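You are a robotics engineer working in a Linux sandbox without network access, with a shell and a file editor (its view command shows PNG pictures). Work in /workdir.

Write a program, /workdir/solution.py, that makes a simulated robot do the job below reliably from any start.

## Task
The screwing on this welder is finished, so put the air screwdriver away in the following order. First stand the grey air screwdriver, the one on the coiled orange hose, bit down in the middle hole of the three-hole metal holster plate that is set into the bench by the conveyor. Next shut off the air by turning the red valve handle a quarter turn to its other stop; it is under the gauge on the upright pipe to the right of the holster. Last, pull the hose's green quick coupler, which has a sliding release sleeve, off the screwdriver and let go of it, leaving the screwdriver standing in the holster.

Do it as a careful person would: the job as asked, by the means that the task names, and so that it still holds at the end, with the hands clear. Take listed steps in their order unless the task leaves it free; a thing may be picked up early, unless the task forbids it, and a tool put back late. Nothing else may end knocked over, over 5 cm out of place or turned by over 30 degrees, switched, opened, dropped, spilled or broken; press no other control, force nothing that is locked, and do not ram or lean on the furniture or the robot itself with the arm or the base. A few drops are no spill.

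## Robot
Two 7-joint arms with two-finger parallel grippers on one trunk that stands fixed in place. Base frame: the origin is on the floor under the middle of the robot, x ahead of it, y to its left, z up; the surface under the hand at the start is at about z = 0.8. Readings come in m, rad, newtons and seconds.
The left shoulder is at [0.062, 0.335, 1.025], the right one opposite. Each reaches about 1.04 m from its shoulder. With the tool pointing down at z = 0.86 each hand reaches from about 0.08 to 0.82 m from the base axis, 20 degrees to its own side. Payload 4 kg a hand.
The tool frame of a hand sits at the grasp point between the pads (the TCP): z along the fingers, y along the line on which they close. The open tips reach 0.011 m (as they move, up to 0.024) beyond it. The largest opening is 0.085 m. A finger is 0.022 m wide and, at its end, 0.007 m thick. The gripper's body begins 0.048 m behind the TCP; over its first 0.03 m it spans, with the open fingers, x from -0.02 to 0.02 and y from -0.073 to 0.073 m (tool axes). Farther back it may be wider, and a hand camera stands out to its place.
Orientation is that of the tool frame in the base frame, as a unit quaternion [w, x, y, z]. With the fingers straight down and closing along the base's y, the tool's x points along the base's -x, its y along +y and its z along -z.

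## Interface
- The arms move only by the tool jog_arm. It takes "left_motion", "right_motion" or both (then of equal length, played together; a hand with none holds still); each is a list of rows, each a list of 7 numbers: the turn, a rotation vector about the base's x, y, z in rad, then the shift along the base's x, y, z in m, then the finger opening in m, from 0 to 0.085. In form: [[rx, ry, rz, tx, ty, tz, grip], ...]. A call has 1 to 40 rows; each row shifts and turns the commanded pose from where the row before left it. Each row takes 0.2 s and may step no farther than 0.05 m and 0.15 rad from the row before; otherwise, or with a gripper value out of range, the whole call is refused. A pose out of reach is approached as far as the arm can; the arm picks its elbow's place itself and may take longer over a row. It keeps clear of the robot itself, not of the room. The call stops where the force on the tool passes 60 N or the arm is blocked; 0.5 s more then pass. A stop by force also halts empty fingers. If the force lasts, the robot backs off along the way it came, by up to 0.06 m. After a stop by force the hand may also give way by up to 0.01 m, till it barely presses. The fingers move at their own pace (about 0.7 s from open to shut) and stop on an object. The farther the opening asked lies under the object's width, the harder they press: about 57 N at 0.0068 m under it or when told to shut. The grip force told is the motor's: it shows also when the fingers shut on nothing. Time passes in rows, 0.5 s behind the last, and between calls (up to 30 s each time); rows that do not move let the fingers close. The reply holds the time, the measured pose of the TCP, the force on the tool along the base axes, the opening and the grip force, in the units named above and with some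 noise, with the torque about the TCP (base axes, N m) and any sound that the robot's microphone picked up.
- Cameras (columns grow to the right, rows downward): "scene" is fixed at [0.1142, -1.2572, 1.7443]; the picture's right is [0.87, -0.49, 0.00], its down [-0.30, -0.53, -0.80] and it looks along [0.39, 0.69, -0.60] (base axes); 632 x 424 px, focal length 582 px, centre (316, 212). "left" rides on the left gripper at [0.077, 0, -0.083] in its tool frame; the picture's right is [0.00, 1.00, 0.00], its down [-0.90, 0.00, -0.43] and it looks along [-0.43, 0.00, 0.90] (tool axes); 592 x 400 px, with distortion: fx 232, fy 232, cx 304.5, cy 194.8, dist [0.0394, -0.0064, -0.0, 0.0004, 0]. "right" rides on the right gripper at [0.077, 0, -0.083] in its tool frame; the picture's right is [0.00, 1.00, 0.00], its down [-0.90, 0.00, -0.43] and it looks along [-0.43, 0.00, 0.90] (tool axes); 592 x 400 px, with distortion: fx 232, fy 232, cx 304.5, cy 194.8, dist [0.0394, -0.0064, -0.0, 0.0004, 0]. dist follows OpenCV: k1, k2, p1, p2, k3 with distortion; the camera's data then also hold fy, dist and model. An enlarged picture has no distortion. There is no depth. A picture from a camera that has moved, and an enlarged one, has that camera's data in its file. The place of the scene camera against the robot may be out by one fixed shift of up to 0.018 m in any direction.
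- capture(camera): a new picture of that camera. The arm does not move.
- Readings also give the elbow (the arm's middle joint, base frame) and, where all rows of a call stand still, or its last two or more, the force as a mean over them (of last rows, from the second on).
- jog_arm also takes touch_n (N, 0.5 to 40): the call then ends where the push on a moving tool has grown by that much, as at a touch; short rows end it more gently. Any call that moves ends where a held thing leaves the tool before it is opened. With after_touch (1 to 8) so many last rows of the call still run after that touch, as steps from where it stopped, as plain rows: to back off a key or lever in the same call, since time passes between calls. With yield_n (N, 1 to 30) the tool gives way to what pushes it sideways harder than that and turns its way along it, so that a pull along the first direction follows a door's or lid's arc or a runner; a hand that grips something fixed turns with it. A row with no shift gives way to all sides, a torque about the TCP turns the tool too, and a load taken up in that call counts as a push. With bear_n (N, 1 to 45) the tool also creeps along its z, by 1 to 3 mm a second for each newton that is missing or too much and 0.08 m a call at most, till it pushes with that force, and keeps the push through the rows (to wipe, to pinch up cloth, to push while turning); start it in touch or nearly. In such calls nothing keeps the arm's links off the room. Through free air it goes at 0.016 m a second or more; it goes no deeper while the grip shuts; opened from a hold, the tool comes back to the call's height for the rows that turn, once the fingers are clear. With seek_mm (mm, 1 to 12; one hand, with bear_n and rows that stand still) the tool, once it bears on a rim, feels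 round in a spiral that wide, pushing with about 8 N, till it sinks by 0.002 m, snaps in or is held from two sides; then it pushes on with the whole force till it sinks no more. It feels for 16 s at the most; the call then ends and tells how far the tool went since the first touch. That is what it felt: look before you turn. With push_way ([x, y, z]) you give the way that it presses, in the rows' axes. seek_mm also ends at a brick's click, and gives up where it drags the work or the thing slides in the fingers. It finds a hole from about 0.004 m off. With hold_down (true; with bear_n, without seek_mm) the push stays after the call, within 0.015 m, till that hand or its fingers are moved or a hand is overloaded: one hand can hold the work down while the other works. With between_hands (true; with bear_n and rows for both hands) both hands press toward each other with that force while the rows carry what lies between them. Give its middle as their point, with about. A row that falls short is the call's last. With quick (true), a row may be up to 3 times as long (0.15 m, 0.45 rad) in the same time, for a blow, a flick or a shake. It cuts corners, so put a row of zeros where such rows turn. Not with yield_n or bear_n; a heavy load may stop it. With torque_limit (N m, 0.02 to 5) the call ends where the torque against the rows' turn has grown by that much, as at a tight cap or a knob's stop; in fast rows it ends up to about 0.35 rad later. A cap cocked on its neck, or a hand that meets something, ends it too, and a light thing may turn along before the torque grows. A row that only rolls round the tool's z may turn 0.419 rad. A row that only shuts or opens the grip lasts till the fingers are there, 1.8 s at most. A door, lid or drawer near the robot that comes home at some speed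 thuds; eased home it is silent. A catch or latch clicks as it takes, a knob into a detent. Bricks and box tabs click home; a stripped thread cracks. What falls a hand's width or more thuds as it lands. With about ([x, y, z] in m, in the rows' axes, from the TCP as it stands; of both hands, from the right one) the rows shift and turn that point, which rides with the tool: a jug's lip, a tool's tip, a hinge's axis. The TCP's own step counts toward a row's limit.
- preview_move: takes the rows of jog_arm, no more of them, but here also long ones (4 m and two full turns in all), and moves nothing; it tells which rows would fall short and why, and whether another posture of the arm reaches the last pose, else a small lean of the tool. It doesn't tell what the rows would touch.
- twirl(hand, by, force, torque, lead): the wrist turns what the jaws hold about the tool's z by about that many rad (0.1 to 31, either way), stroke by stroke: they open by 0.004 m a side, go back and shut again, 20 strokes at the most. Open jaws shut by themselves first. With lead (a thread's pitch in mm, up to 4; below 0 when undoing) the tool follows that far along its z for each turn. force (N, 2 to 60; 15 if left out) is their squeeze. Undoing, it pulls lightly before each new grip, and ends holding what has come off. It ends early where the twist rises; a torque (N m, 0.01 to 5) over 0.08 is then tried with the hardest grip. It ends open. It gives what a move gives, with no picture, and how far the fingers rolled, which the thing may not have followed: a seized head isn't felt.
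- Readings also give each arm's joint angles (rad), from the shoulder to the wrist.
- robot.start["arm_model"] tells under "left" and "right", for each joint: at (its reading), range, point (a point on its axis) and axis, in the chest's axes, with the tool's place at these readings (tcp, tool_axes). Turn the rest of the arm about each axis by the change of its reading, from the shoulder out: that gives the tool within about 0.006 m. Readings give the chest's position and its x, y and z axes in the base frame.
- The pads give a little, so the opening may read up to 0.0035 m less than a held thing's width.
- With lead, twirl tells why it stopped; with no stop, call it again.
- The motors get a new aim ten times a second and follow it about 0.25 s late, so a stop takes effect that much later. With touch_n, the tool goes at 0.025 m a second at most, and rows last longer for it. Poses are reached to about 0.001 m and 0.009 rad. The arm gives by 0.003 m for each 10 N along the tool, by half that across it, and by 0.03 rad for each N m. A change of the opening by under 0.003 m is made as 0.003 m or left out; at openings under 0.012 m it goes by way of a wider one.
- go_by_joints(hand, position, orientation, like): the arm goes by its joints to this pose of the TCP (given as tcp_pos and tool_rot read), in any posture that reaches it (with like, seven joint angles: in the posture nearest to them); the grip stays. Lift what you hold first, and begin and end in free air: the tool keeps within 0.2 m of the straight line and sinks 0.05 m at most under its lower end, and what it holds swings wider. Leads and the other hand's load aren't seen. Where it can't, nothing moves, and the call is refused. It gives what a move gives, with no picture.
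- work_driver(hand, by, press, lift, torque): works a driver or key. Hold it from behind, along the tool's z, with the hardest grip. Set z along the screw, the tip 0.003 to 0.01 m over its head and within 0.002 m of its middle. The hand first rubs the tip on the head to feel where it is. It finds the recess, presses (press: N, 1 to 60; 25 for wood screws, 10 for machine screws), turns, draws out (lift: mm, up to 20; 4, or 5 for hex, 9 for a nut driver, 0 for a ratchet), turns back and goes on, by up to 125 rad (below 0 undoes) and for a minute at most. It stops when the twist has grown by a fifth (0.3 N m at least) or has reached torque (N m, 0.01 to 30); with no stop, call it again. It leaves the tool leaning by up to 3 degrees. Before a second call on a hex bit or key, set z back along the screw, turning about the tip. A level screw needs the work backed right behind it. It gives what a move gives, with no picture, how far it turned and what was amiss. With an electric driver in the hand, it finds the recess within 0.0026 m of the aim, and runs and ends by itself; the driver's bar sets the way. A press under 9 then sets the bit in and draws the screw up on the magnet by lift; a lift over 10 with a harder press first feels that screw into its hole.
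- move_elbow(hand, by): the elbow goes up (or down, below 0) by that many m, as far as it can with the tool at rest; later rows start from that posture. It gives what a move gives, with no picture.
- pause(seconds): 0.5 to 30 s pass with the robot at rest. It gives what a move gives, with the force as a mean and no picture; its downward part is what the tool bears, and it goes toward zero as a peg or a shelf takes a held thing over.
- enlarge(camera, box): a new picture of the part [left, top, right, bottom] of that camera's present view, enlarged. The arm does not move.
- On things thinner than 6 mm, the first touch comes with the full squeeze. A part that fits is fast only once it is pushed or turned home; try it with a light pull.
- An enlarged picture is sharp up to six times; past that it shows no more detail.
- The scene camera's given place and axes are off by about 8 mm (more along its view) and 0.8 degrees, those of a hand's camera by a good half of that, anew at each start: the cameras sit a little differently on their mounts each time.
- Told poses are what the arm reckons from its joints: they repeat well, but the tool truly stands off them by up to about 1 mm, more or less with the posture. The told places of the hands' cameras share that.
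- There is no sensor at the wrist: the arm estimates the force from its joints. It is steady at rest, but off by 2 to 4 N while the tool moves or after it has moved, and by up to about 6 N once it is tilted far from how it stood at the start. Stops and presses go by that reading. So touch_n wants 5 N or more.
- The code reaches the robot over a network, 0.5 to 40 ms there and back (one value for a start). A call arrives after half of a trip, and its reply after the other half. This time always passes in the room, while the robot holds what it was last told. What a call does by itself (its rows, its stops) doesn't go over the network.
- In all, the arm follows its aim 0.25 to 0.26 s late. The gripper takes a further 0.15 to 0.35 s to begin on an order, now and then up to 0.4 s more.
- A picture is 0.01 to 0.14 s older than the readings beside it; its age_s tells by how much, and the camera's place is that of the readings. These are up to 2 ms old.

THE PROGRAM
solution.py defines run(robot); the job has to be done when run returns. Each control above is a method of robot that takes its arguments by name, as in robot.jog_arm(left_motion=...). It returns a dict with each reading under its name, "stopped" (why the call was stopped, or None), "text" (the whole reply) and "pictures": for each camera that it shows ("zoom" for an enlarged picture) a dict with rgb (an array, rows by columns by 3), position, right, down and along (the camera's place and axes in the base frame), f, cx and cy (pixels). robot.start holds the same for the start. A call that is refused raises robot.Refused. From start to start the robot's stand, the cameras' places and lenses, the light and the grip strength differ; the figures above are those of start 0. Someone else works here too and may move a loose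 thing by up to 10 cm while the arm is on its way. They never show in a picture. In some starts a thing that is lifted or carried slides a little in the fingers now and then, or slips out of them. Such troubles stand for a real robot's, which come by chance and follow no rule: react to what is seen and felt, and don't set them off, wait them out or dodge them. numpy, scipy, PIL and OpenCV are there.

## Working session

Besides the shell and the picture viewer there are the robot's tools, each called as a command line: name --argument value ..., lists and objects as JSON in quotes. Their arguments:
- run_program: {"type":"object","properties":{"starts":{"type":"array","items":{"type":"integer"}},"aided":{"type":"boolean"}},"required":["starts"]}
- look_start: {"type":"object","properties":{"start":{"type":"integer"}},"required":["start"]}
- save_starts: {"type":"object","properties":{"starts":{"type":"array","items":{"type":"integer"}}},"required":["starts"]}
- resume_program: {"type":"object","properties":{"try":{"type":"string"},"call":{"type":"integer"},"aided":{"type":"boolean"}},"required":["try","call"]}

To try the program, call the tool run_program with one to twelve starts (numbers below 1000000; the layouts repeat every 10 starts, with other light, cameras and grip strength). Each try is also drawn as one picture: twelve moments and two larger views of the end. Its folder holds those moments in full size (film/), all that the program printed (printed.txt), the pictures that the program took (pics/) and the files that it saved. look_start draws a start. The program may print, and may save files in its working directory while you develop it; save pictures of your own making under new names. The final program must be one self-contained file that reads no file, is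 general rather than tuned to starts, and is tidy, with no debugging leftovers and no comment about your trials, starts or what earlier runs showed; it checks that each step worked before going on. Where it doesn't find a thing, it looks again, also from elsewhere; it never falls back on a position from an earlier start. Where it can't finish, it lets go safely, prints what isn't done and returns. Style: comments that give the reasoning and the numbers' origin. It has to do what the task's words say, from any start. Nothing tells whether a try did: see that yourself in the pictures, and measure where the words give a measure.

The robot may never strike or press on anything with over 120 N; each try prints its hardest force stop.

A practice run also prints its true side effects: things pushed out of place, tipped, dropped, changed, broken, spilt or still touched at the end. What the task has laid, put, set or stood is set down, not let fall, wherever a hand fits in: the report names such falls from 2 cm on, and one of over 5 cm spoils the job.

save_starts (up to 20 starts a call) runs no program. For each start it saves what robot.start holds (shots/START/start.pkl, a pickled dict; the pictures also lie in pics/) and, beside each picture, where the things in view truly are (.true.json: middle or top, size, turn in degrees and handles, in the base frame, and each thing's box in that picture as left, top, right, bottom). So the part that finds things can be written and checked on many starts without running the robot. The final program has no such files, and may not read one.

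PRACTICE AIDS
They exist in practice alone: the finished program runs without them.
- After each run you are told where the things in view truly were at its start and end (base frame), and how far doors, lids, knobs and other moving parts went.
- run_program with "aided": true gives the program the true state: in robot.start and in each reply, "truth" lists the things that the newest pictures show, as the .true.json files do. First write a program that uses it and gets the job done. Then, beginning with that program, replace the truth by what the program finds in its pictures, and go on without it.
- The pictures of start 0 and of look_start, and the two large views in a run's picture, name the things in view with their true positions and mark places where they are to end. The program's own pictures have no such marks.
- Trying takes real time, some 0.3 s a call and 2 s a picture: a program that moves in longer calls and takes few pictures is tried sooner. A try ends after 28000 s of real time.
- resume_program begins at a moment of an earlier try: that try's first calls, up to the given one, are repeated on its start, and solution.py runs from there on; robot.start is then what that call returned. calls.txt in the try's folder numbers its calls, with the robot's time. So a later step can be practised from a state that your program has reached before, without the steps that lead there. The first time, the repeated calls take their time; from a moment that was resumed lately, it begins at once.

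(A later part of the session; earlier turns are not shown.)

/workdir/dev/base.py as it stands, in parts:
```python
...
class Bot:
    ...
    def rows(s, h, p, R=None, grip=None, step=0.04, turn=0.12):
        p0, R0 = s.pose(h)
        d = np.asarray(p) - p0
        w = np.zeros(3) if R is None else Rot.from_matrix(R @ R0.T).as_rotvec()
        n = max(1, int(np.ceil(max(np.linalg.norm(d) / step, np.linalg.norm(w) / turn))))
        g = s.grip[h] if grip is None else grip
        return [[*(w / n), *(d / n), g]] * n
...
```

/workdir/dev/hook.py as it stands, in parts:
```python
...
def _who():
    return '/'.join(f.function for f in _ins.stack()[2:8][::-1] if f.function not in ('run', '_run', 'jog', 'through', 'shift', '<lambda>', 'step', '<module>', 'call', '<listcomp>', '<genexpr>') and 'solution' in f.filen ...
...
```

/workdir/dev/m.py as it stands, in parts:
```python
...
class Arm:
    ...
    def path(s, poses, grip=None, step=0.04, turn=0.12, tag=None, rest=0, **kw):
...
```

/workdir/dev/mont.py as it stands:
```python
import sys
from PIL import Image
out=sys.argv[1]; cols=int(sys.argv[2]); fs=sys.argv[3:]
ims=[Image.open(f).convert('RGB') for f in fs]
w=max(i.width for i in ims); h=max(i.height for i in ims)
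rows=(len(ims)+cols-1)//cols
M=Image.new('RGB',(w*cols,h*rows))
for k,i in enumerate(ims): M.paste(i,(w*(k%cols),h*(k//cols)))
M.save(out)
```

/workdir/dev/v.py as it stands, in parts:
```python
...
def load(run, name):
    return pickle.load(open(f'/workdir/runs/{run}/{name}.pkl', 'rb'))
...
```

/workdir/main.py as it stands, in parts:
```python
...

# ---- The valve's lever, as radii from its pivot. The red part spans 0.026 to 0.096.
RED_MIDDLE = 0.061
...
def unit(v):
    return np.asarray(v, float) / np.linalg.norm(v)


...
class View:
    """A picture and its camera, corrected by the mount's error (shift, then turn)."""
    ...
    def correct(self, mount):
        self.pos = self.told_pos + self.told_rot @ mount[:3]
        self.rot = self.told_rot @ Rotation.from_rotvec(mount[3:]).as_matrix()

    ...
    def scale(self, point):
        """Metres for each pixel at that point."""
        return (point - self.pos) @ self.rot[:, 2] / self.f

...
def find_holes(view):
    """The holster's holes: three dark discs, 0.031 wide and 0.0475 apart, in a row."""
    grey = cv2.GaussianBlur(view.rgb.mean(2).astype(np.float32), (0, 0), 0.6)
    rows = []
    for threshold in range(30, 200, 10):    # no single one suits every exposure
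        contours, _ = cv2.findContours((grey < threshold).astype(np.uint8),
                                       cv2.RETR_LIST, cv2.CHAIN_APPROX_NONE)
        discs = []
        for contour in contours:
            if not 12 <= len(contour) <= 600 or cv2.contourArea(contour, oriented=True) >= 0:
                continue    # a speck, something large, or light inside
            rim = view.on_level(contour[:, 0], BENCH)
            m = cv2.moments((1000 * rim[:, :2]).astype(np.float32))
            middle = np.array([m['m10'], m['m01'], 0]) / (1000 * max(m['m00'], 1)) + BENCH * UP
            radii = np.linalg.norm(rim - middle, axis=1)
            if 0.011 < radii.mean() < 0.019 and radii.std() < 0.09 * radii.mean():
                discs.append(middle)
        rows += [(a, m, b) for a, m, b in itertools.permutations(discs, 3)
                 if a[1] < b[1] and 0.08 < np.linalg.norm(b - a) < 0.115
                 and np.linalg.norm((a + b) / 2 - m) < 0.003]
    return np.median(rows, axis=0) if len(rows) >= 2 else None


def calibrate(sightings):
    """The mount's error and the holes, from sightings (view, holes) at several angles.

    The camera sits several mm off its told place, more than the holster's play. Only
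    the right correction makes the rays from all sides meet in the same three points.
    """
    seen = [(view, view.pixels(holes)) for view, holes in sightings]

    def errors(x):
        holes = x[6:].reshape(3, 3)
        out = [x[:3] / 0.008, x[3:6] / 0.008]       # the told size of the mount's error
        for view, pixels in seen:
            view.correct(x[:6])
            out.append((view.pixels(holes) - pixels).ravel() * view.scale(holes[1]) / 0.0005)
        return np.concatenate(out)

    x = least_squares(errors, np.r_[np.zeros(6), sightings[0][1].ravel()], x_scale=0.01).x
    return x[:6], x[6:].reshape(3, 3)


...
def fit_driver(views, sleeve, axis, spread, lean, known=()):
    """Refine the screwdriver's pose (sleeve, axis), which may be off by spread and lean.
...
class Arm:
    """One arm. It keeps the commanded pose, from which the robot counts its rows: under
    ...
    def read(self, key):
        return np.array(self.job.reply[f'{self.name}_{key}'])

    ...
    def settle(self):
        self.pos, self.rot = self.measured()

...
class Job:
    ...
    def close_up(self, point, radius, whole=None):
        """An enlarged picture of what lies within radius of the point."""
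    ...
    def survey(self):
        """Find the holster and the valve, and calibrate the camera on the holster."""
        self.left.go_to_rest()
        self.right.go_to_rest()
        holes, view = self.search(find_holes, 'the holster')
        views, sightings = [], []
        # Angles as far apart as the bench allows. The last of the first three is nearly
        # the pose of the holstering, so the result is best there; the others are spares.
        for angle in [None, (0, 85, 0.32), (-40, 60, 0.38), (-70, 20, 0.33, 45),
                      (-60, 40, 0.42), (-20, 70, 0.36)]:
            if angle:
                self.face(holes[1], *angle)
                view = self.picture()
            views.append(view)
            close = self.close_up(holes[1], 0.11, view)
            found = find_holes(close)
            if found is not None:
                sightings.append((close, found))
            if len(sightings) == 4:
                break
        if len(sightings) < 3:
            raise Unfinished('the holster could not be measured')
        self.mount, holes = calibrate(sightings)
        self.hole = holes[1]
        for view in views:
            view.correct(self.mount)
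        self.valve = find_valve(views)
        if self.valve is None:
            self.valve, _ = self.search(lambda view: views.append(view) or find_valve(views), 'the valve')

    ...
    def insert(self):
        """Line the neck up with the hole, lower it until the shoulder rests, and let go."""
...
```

View /workdir/runs/014_start11/film.png

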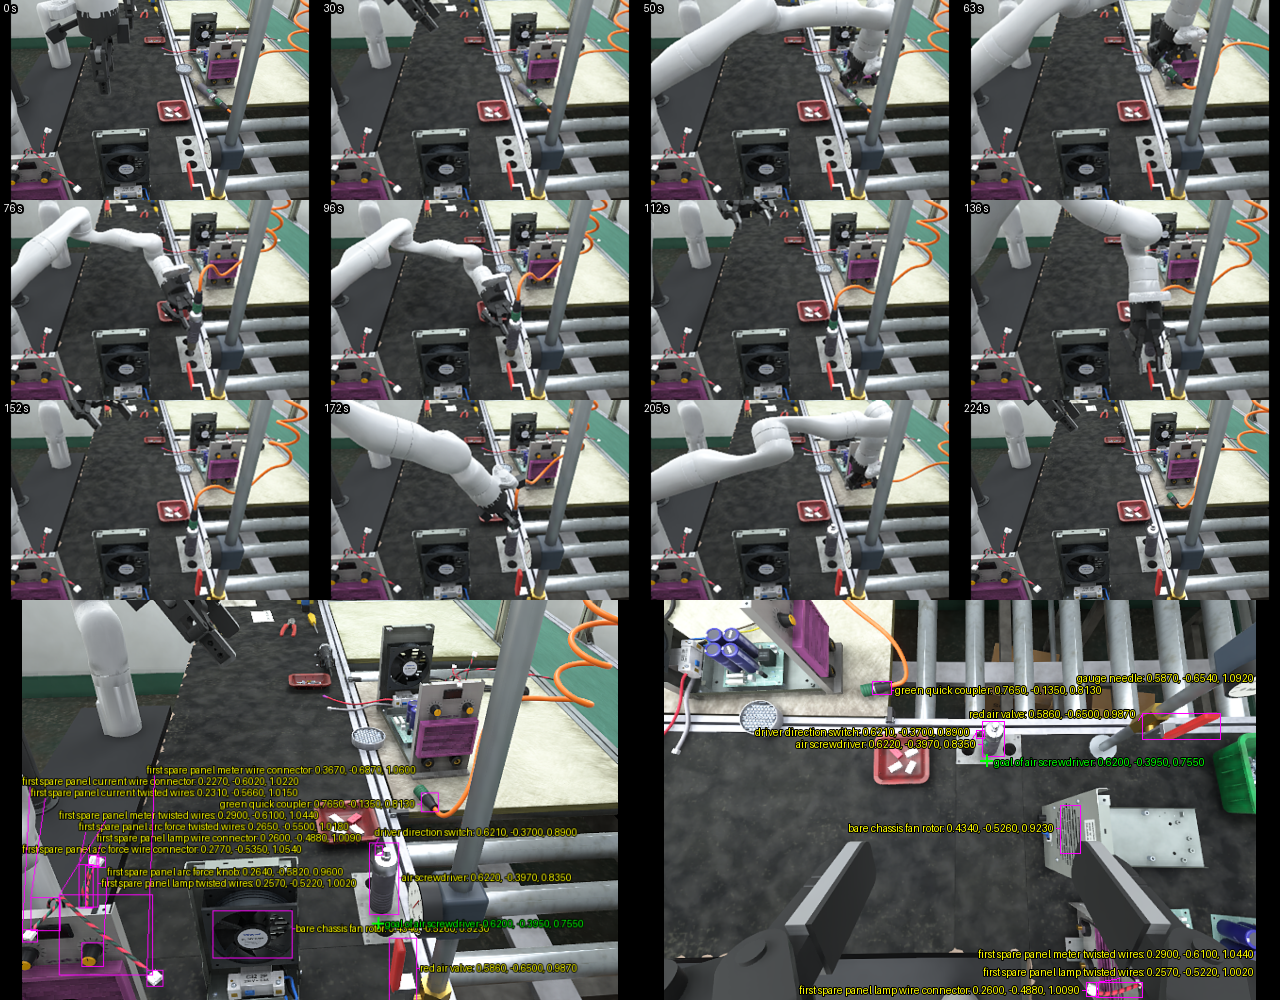

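```bash
cd /workdir; ls runs/014_start11/pics | head -80 | tr '\n' ' '; echo; cat runs/014_start11/pics/007_zoom.json | head -c 900; echo; for r in runs/013_start8 runs/014_start*; do echo == $r; sed -E "s/holster_driver\///; s/'//g; s/ +/ /g; s/array//g" $r/printed.txt | grep -E -A2 "calibrate|carry r 0.6[12]" | grep -E "calibrate|fit_driver| T " | cut -c1-110; grep -c "insert r" $r/printed.txt;  grep "first touch" $r/printed.txt | sed -E 's/.*first touch//' | cut -c1-40; done
```

```text
000_left.json 000_left.png 000_right.json 000_right.png 000_scene.json 000_scene.png 008_right.json 008_right.png 009_zoom.json 009_zoom.png 011_right.json 011_right.png 012_zoom.json 012_zoom.png 015_right.json 015_right.png 016_zoom.json 016_zoom.png 018_right.json 018_right.png 019_zoom.json 019_zoom.png 021_right.json 021_right.png 022_zoom.json 022_zoom.png 025_right.json 025_right.png 026_zoom.json 026_zoom.png 028_right.json 028_right.png 029_zoom.json 029_zoom.png 032_right.json 032_right.png 033_zoom.json 033_zoom.png 036_right.json 036_right.png 044_right.json 044_right.png 045_zoom.json 045_zoom.png 048_right.json 048_right.png 049_zoom.json 049_zoom.png 056_right.json 056_right.png 057_zoom.json 057_zoom.png 059_right.json 059_right.png 060_zoom.json 060_zoom.png 069_right.json 069_right.png 070_zoom.json 070_zoom.png 078_right.json 078_right.png 079_zoom.json 079_zoom.png 091_right.json 091_right.png 092_zoom.json 092_zoom.png 097_right.json 097_right.png 098_zoom.json 098_zoom.png 128_right.json 128_right.png 129_right.json 129_right.png 130_zoom.json 130_zoom.png 

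== runs/013_start8
 > calibrate (([2. , 2.6, 6.9]), ([-0.15, 0.29, -0.05]), ([ 0.6248, -0.4447, 0.8013]), 4)
 T [0.62, -0.444, 1.001] 93.0 2 [0.626, -0.446, 1.092]
 > fit_driver (([ 0.6271, -0.4465, 1.0916]), ([ -1.2, 2.9, -57.2]), [{o: 0.48, b: 0.45, s: 0.99, h: 0.0}, {o: 
5
== runs/014_start10
 > calibrate (([-0.1, 1.2, -7.4]), ([0.02, 0.28, 0.35]), ([ 0.6245, -0.4947, 0.8001]), 4)
 T [0.62, -0.495, 1.003] 87.0 0 [0.625, -0.496, 1.094]
 > fit_driver (([ 0.6256, -0.4979, 1.0945]), ([ -0.7, 1.1, -57.3]), [{o: 0.51, b: 0.45, s: 1.0, h: 0.0}, {o: 0
3
== runs/014_start11
 > calibrate (([-4.4, 6. , 12.3]), ([ 0.25, 0.32, -0.04]), ([ 0.6262, -0.3942, 0.8031]), 4)
 T [0.624, -0.4, 1.001] 91.0 1 [0.629, -0.4, 1.092]
 > fit_driver (([ 0.6294, -0.3914, 1.0954]), ([ -0.8, 0.9, -57.3]), [{o: 0.44, b: 0.44, s: 0.99, h: 0.0}, {o: 
10
: [-0.0002, 0.0024, -0.0295]', 'stopped 
: [0.0016, 0.0045, -0.0352]', 'stopped i
== runs/014_start12
 > calibrate (([ 0.3, -0.5, 5.1]), ([-0.02, 0.14, 0.62]), ([ 0.6258, -0.4414, 0.802 ]), 4)
 T [0.621, -0.439, 1.008] 87.0 1 [0.625, -0.441, 1.099]
 > fit_driver (([ 0.6279, -0.4417, 1.0957]), ([ -0. , 1.6, -57.3]), [{o: 0.51, b: 0.51, s: 1.0, h: 0.0}, {o: 0
6
: [-0.0011, -0.0002, -0.0348]', 'stopped
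== runs/014_start13
 > calibrate (([ 2.3, 1.2, -7. ]), ([-0.12, -0.23, -0.2 ]), ([ 0.6237, -0.4956, 0.8008]), 4)
 T [0.62, -0.495, 1.005] 92.0 3 [0.626, -0.5, 1.095]
 > fit_driver (([ 0.6262, -0.503 , 1.0941]), ([ -1.3, 4.3, -57.1]), [{o: 0.5, b: 0.43, s: 1.0, h: 0.0}, {o: 0.
5
: [-0.0004, -0.0031, -0.0361]', 'stopped
== runs/014_start14
 > calibrate (([ 4.5, -2.3, 1. ]), ([ 0.23, -0.27, -0.12]), ([ 0.6218, -0.3957, 0.7993]), 4)
 T [0.618, -0.396, 1.005] 92.0 0 [0.622, -0.397, 1.096]
 > fit_driver (([ 0.6202, -0.3989, 1.095 ]), ([ -0.4, 1.3, -57.3]), [{o: 0.5, b: 0.44, s: 0.99, h: 0.0}, {o: 0
6
: [0.0008, -0.0017, -0.0355]', 'stopped 
== runs/014_start9
 > calibrate (([-4.8, -3.5, 10. ]), ([ 0.55, -0.19, -0.22]), ([ 0.6244, -0.3958, 0.8 ]), 4)
 T [0.62, -0.397, 1.001] 88.0 1 [0.624, -0.398, 1.092]
 > fit_driver (([ 0.6232, -0.3964, 1.0938]), ([ -0.4, 1.6, -57.3]), [{o: 0.5, b: 0.5, s: 0.98, h: 0.0}, {o: 0.
6
: [-0.0015, -0.0017, -0.0351]', 'stoppedcat: runs/014_start11/pics/007_zoom.json: No such file or directory
```

```bash
cd /workdir; cat runs/014_start11/pics/009_zoom.json | head -c 700; echo; python dev/mont.py /tmp/a.png 3 runs/014_start11/pics/{009,012,016,019,022,045}_zoom.png && echo ok
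```

```text
{"position": [0.4356, -0.3492, 1.3319], "right": [-0.0014, -1.0, 0.0048], "down": [-0.9868, 0.0006, -0.1618], "along": [0.1617, -0.005, -0.9868], "f": 1388.8, "cx": 189.0, "cy": 475.4, "age_s": 0.08}
ok
```

View /tmp/a.png

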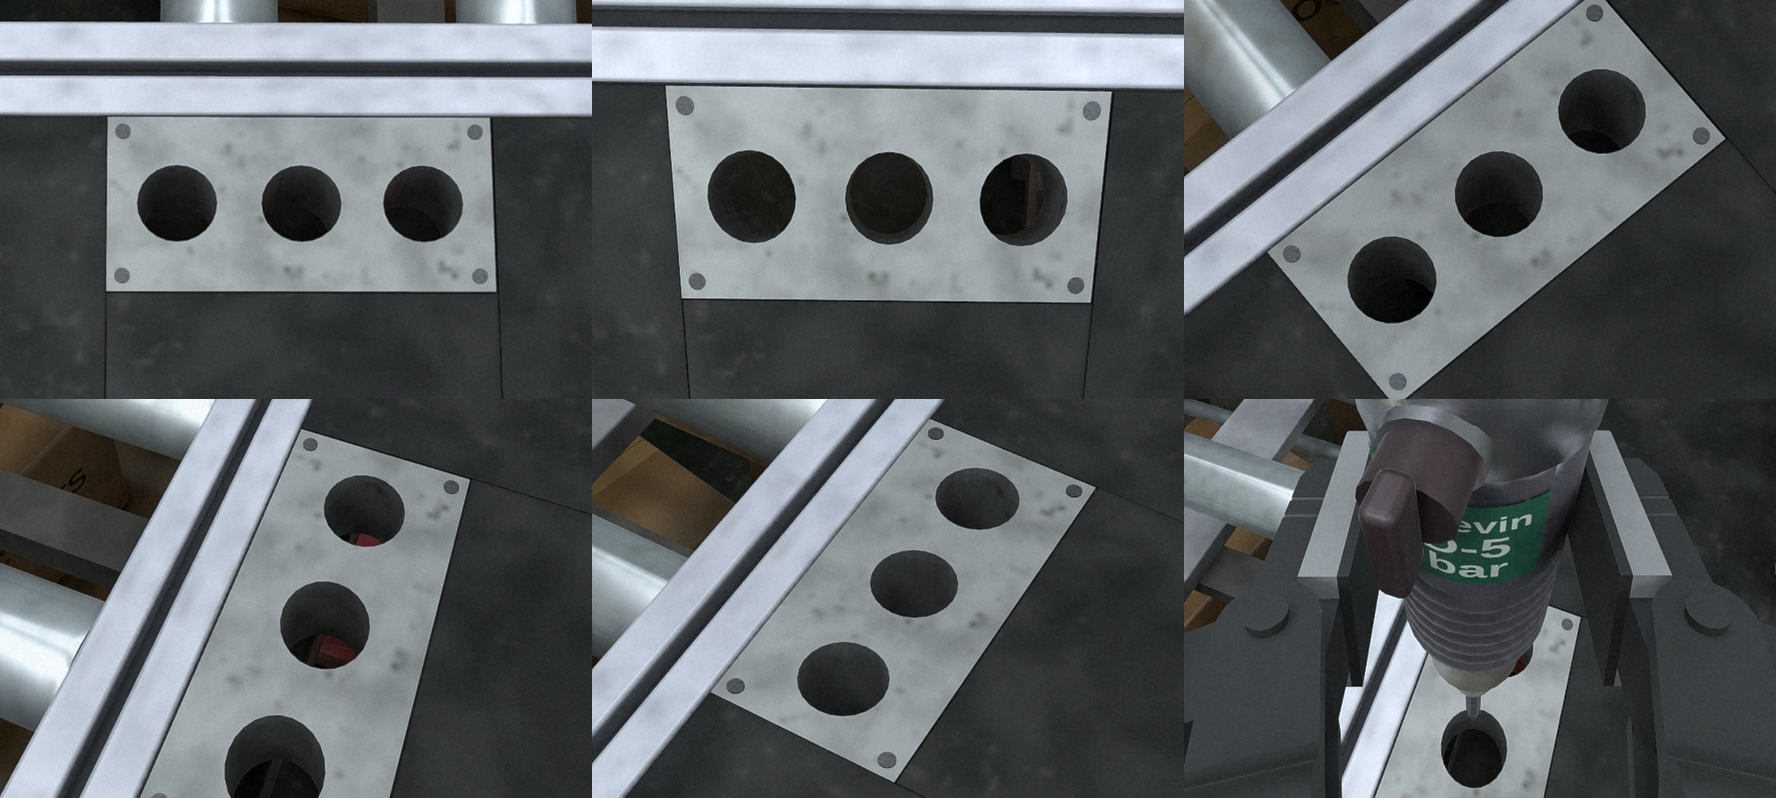

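```bash
cd /workdir; cat > dev/h.py <<'EOF'
import sys, json, glob, re, importlib.util, numpy as np
from PIL import Image
np.set_printoptions(precision=4, suppress=True, linewidth=200)
sp = importlib.util.spec_from_file_location('M', '/workdir/main.py'); M = importlib.util.module_from_spec(sp); sp.loader.exec_module(M)
def pic(path):
    d = json.load(open(path[:-4] + '.json')); d['rgb'] = np.array(Image.open(path).convert('RGB')); return d
def pics(run):
    return [p for p in sorted(glob.glob(run + '/pics/*.png')) if not p.split('/')[-1].startswith('000')]
def view(p, mount=np.zeros(6)): return M.View(pic(p), mount)
def truths(run):
    out = []
    for l in open(run + '/printed.txt'):
        m = re.match(r'\s+T (\[.*?\]) (\S+) (\S+) (.*)', l)
        if m: out.append((np.array(eval(m[1])), eval(m[4]) and np.array(eval(m[4]))))
    return out
RUNS = sorted(glob.glob('/workdir/runs/013_*') + glob.glob('/workdir/runs/014_*'))
EOF
cat > /tmp/c.py <<'EOF'
import sys; sys.path.insert(0, '/workdir/dev')
from h import *
for run in RUNS:
    P = pics(run); Z = [p for p in P if 'zoom' in p][:6]
    S = []
    for z in Z:
        v = view(z); h = M.find_holes(v)
        if h is not None and len(S) < 4: S.append((v, h))
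        if len(S) == 4: break
    mount, holes = M.calibrate(S)
    res = []
    print(run[-8:], z[-12:], (mount[:3]*1000).round(1), holes[1], 'spacing', np.linalg.norm(np.diff(holes, axis=0), axis=1)*1000, 'z', holes[:, 2], 'x', holes[:,0])
EOF
python /tmp/c.py
```

```text
3_start8 019_zoom.png [2.  2.6 6.9] [ 0.6248 -0.4447  0.8013] spacing [46.8465 47.8403] z [0.8014 0.8013 0.801 ] x [0.6248 0.6248 0.6248]
_start10 019_zoom.png [-0.1  1.2 -7.4] [ 0.6245 -0.4947  0.8001] spacing [46.9971 47.9795] z [0.8002 0.8001 0.7999] x [0.6246 0.6245 0.6245]
_start11 022_zoom.png [-4.4  6.  12.3] [ 0.6262 -0.3942  0.8031] spacing [47.5612 48.6275] z [0.8037 0.8031 0.8027] x [0.6261 0.6262 0.6262]
_start12 019_zoom.png [ 0.3 -0.5  5.1] [ 0.6258 -0.4414  0.802 ] spacing [46.8782 47.7516] z [0.8018 0.802  0.8023] x [0.6258 0.6258 0.6259]
_start13 019_zoom.png [ 2.3  1.2 -7. ] [ 0.6237 -0.4956  0.8008] spacing [46.9234 47.9042] z [0.8009 0.8008 0.8007] x [0.6237 0.6237 0.6237]
_start14 019_zoom.png [ 4.5 -2.3  1. ] [ 0.6218 -0.3957  0.7993] spacing [47.0481 48.0876] z [0.7995 0.7993 0.799 ] x [0.6219 0.6218 0.6217]
4_start9 022_zoom.png [-4.8 -3.5 10. ] [ 0.6244 -0.3958  0.8   ] spacing [47.2339 48.288 ] z [0.8001 0.8    0.7999] x [0.6248 0.6244 0.6239]
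```

```bash
cd /workdir; cat > /tmp/c.py <<'EOF'
import sys; sys.path.insert(0, '/workdir/dev')
from h import *
from scipy.optimize import least_squares
def calibrate(sightings, span=None, zs=0.008, sig=0.0005):
    seen = [(view, view.pixels(holes)) for view, holes in sightings]
    def errors(x):
        holes = x[6:].reshape(3, 3)
        out = [x[:3] / [0.005, 0.005, zs], x[3:6] / 0.008]
        if span: out.append([(np.linalg.norm(holes[2] - holes[0]) - span) / 0.0001, (holes[2, 2] - holes[0, 2]) / 0.0003])
        for view, pixels in seen:
            view.correct(x[:6])
            out.append((view.pixels(holes) - pixels).ravel() * view.scale(holes[1]) / sig)
        return np.concatenate(out)
    r = least_squares(errors, np.r_[np.zeros(6), sightings[0][1].ravel()], x_scale=0.01); x = r.x
    return x[:6], x[6:].reshape(3, 3), np.sqrt((r.fun[8:]**2).mean()) * sig * 1000
for run in RUNS:
    P = pics(run); Z = [p for p in P if 'zoom' in p][:6]
    S = []
    for z in Z:
        v = view(z); h = M.find_holes(v)
        if h is not None and len(S) < 4: S.append((v, h))
        if len(S) == 4: break
    R = [p for p in P if 'right' in p]; T = truths(run)
    k = [i for i, t in enumerate(T) if t[0][2] > 0.95][0]
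    print(run[-8:])
    for kw in ({}, dict(span=0.095), dict(span=0.095, zs=0.015, sig=0.0002), dict(zs=0.015, sig=0.0002)):
        for v, _ in S: v.correct(np.zeros(6))
        mount, holes, rms = calibrate(S, **kw)
        vs = [view(R[k], mount), view(P[P.index(R[k]) + 1], mount)]
        ax = M.unit(T[k][0] - T[k][1])
        s, a = M.fit_driver(vs, T[k][1], -M.UP, 0.005, 5)
        mid = s + 0.091 * a
        v2 = [view(R[k-2], mount)]
        print('   ', (mount[:3]*1000).round(1), np.degrees(mount[3:]).round(2), holes[1], 'span %.1f rms %.2f' % (np.linalg.norm(holes[2]-holes[0])*1000, rms), 'sleeve err', ((s - T[k][1])*1000).round(1), 'mid err', ((mid - T[k][0])*1000).round(1))
EOF
python /tmp/c.py
```

```text
3_start8
    [1.9 2.6 6.8] [-0.15  0.29 -0.05] [ 0.6248 -0.4446  0.8013] span 94.7 rms 0.04 sleeve err [ 1.1 -0.4 -0.4] mid err [ 5.2  1.9 -0.3]
    [2.3 2.4 6.9] [-0.21  0.27 -0.01] [ 0.6247 -0.445   0.8005] span 95.0 rms 0.05 sleeve err [ 0.8 -0.8 -0.3] mid err [ 5.   1.8 -0.2]
    [2.6 2.1 7.2] [-0.26  0.27  0.01] [ 0.6245 -0.4454  0.7999] span 95.0 rms 0.04 sleeve err [ 0.6 -1.3 -0.4] mid err [ 4.8  1.5 -0.3]
    [2.4 2.3 7.1] [-0.23  0.28 -0.01] [ 0.6246 -0.4451  0.8004] span 94.8 rms 0.03 sleeve err [ 0.7 -0.9 -0.4] mid err [ 4.9  1.5 -0.3]
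_start10
    [-0.   1.2 -7.4] [0.01 0.28 0.35] [ 0.6245 -0.4947  0.7999] span 95.0 rms 0.04 sleeve err [ 0.6 -2.   0.5] mid err [ 4.5 -1.1  0.5]
    [-0.2  1.2 -7.4] [0.02 0.29 0.34] [ 0.6245 -0.4946  0.8002] span 95.0 rms 0.05 sleeve err [ 0.7 -1.9  0.5] mid err [ 4.6 -1.1  0.5]
    [-0.3  1.3 -7.5] [0.04 0.3  0.37] [ 0.6246 -0.4946  0.8002] span 95.0 rms 0.04 sleeve err [ 0.8 -1.8  0.5] mid err [ 4.7 -1.   0.5]
    [-0.1  1.2 -7.4] [0.02 0.28 0.38] [ 0.6246 -0.4948  0.7999] span 95.0 rms 0.03 sleeve err [ 0.6 -2.   0.5] mid err [ 4.5 -1.2  0.5]
_start11
    [-4.1  5.2 13.3] [ 0.15  0.33 -0.09] [ 0.6261 -0.3945  0.8026] span 96.0 rms 0.18 sleeve err [0.6 7.3 3.1] mid err [4.2 9.  3.1]
    [-4.7  3.  17.3] [ 0.01  0.39 -0.02] [ 0.6261 -0.3943  0.8024] span 95.0 rms 0.18 sleeve err [2.5 3.5 1.5] mid err [6.1 5.4 1.6]
    [-5.6  3.5 17.8] [0.1  0.41 0.38] [ 0.6259 -0.3941  0.8025] span 95.0 rms 0.15 sleeve err [3.2 3.7 0.9] mid err [7.2 5.5 1. ]
    [-5.7  4.2 16.6] [0.18 0.4  0.28] [ 0.6261 -0.3939  0.8031] span 95.1 rms 0.15 sleeve err [2.9 4.7 1.4] mid err [6.9 6.5 1.4]
_start12
    [ 0.3 -0.4  5.1] [-0.01  0.14  0.62] [ 0.6258 -0.4413  0.8021] span 94.6 rms 0.11 sleeve err [ 2.9 -0.4 -3.3] mid err [ 6.4  1.3 -3.2]
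    [ 1.2 -1.   5.3] [-0.14  0.1   0.7 ] [ 0.6255 -0.4422  0.8003] span 95.0 rms 0.10 sleeve err [ 2.3 -1.4 -3.2] mid err [ 6.3 -0.7 -3.2]
    [ 1.9 -1.6  5.8] [-0.22  0.09  0.81] [ 0.6254 -0.443   0.7991] span 95.0 rms 0.07 sleeve err [ 1.8 -2.3 -3.2] mid err [ 6.  -1.4 -3.2]
    [ 2.1 -1.7  5.8] [-0.26  0.08  0.83] [ 0.6253 -0.4433  0.7986] span 95.2 rms 0.06 sleeve err [ 1.7 -2.6 -3.3] mid err [ 5.8 -1.6 -3.2]
_start13
    [ 2.1  1.3 -7. ] [-0.11 -0.22 -0.21] [ 0.6238 -0.4954  0.8011] span 94.8 rms 0.03 sleeve err [ 0.4 -2.5 -0.7] mid err [ 4.2 -0.9 -1.4]
    [ 2.5  1.1 -7. ] [-0.14 -0.24 -0.18] [ 0.6237 -0.4958  0.8004] span 95.0 rms 0.03 sleeve err [-0.  -3.1 -0.9] mid err [ 3.9 -1.3 -1.6]
    [ 2.7  1.  -7. ] [-0.17 -0.26 -0.19] [ 0.6236 -0.4958  0.8002] span 95.0 rms 0.02 sleeve err [-0.1 -2.6 -0.5] mid err [ 3.8 -1.  -1.2]
    [ 2.5  1.1 -7. ] [-0.14 -0.25 -0.21] [ 0.6237 -0.4956  0.8006] span 94.9 rms 0.01 sleeve err [ 0.1 -2.5 -0.6] mid err [ 4.  -0.9 -1.3]
_start14
    [ 4.  -1.9  0.9] [ 0.31 -0.26 -0.15] [ 0.622  -0.3953  0.8002] span 95.0 rms 0.03 sleeve err [-1.5 -1.2 -0.9] mid err [ 1.8 -0.4 -0.9]
    [ 3.9 -1.8  0.8] [ 0.32 -0.26 -0.16] [ 0.622  -0.3952  0.8004] span 95.0 rms 0.04 sleeve err [-1.4 -1.3 -1.1] mid err [ 1.9 -0.5 -1.1]
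    [ 4.  -1.7  0.8] [ 0.34 -0.27 -0.17] [ 0.622  -0.3951  0.8005] span 95.0 rms 0.03 sleeve err [-1.4 -1.3 -1.1] mid err [ 1.9 -0.4 -1.1]
    [ 3.8 -1.6  0.8] [ 0.37 -0.27 -0.18] [ 0.622  -0.3949  0.8008] span 94.9 rms 0.01 sleeve err [-1.3 -1.1 -1.1] mid err [ 2.  -0.3 -1.1]
4_start9
    [-4.4 -3.   9.2] [ 0.58 -0.22 -0.24] [ 0.6243 -0.3959  0.7999] span 95.8 rms 0.15 sleeve err [-1.4  2.3  2.1] mid err [2.  3.8 2.1]
    [-5.  -4.4 11.6] [ 0.49 -0.16 -0.21] [ 0.6243 -0.3957  0.8   ] span 95.0 rms 0.14 sleeve err [-0.   0.   1.2] mid err [3.3 1.6 1.3]
    [-4.9 -4.5 11.2] [ 0.5  -0.16 -0.54] [ 0.6247 -0.3952  0.8007] span 95.0 rms 0.12 sleeve err [-0.1  0.1  1.6] mid err [2.9 1.6 1.7]
    [-4.8 -3.7  9.8] [ 0.59 -0.19 -0.59] [ 0.6249 -0.3951  0.8011] span 95.3 rms 0.12 sleeve err [-0.7  1.6  2.2] mid err [2.3 2.9 2.2]
```

```bash
cd /workdir; python - <<'EOF'
s = open('main.py').read()
s = s.replace("""        out = [x[:3] / 0.008, x[3:6] / 0.008]       # the told size of the mount's error
        for view, pixels in seen:
            view.correct(x[:6])
            out.append((view.pixels(holes) - pixels).ravel() * view.scale(holes[1]) / 0.0005)
""", """        out = [x[:3] / [0.005, 0.005, 0.012], x[3:6] / 0.008,   # the told size of the error
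               [(np.linalg.norm(holes[2] - holes[0]) - HOLE_SPAN) / 0.0001]]
        for view, pixels in seen:
            view.correct(x[:6])
            out.append((view.pixels(holes) - pixels).ravel() * view.scale(holes[1]) / 0.0003)
""")
s = s.replace("""    the right correction makes the rays from all sides meet in the same three points.
""", """    the right correction makes the rays from all sides meet in the same three points,
    and their known span settles the shift along the view.
""")
s = s.replace("""# ---- The valve's lever,""", """HOLE_SPAN = 0.095       # between the middles of the holster's outer holes

# ---- The valve's lever,""")
s = s.replace("self.close_up(holes[1], 0.11, view)", "self.close_up(holes[1], 0.145, view)")
s = s.replace("three dark discs, 0.031 wide and 0.0475 apart, in a row", "three dark discs, 0.031 wide, evenly in a row")
s = s.replace("if a[1] < b[1] and 0.08 < np.linalg.norm(b - a) < 0.115", "if a[1] < b[1] and 0.85 < np.linalg.norm(b - a) / HOLE_SPAN < 1.2")
open('main.py', 'w').write(s)
EOF
cat > dev/drop.py <<'EOF'


# ---- development: drop the thing on purpose
_jog = Arm.jog
_state = {'rows': 0, 'done': False}
def _sab(self, rows, **o):
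    who = _who()
    if not _state['done'] and self.grip == 0 and self.name == 'right' and ('pick_up' in who or 'carry' in who) and np.abs(rows).max() > 0:
        k = _state.setdefault('k', DROPS[int(abs(self.job.robot.start['right_tcp_pos'][0]) * 1e4) % len(DROPS)])
        left = k - _state['rows']
        if left < len(rows):
            _state['done'] = True
            if left > 0: _jog(self, rows[:left], **o)
            print('DROP at row', k)
            self.grip = 0.06; _jog(self, [np.zeros(6)] * 3)
            self.grip = 0; _jog(self, [np.zeros(6)] * 2)
            self.settle()
            return False
        _state['rows'] += len(rows)
    return _jog(self, rows, **o)
Arm.jog = _sab
EOF
(cat main.py dev/hook.py; echo "DROPS=[4,8,12,17,22,28,34,40]"; cat dev/drop.py) > solution.py
python - <<'EOF'
import pickle
for s in range(20):
    d = pickle.load(open(f'/workdir/shots/{s}/start.pkl','rb')); print(s, [4,8,12,17,22,28,34,40][int(abs(d['right_tcp_pos'][0])*1e4)%8], end='; ')
EOF
grep -n "carry\|pick_up" runs/014_start11/calls.txt | head; sed -n 38,44p runs/014_start11/calls.txt | cut -c1-200
```

```text
0 8; 1 12; 2 4; 3 12; 4 4; 5 8; 6 4; 7 4; 8 28; 9 12; 10 17; 11 28; 12 8; 13 40; 14 17; 15 8; 16 34; 17 22; 18 4; 19 17; 38 67.7 s enlarge
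39 70.1 s jog_arm
40 70.1 s capture
41 70.1 s enlarge
42 72.3 s jog_arm
43 76.3 s jog_arm
44 84.0 s jog_arm
```

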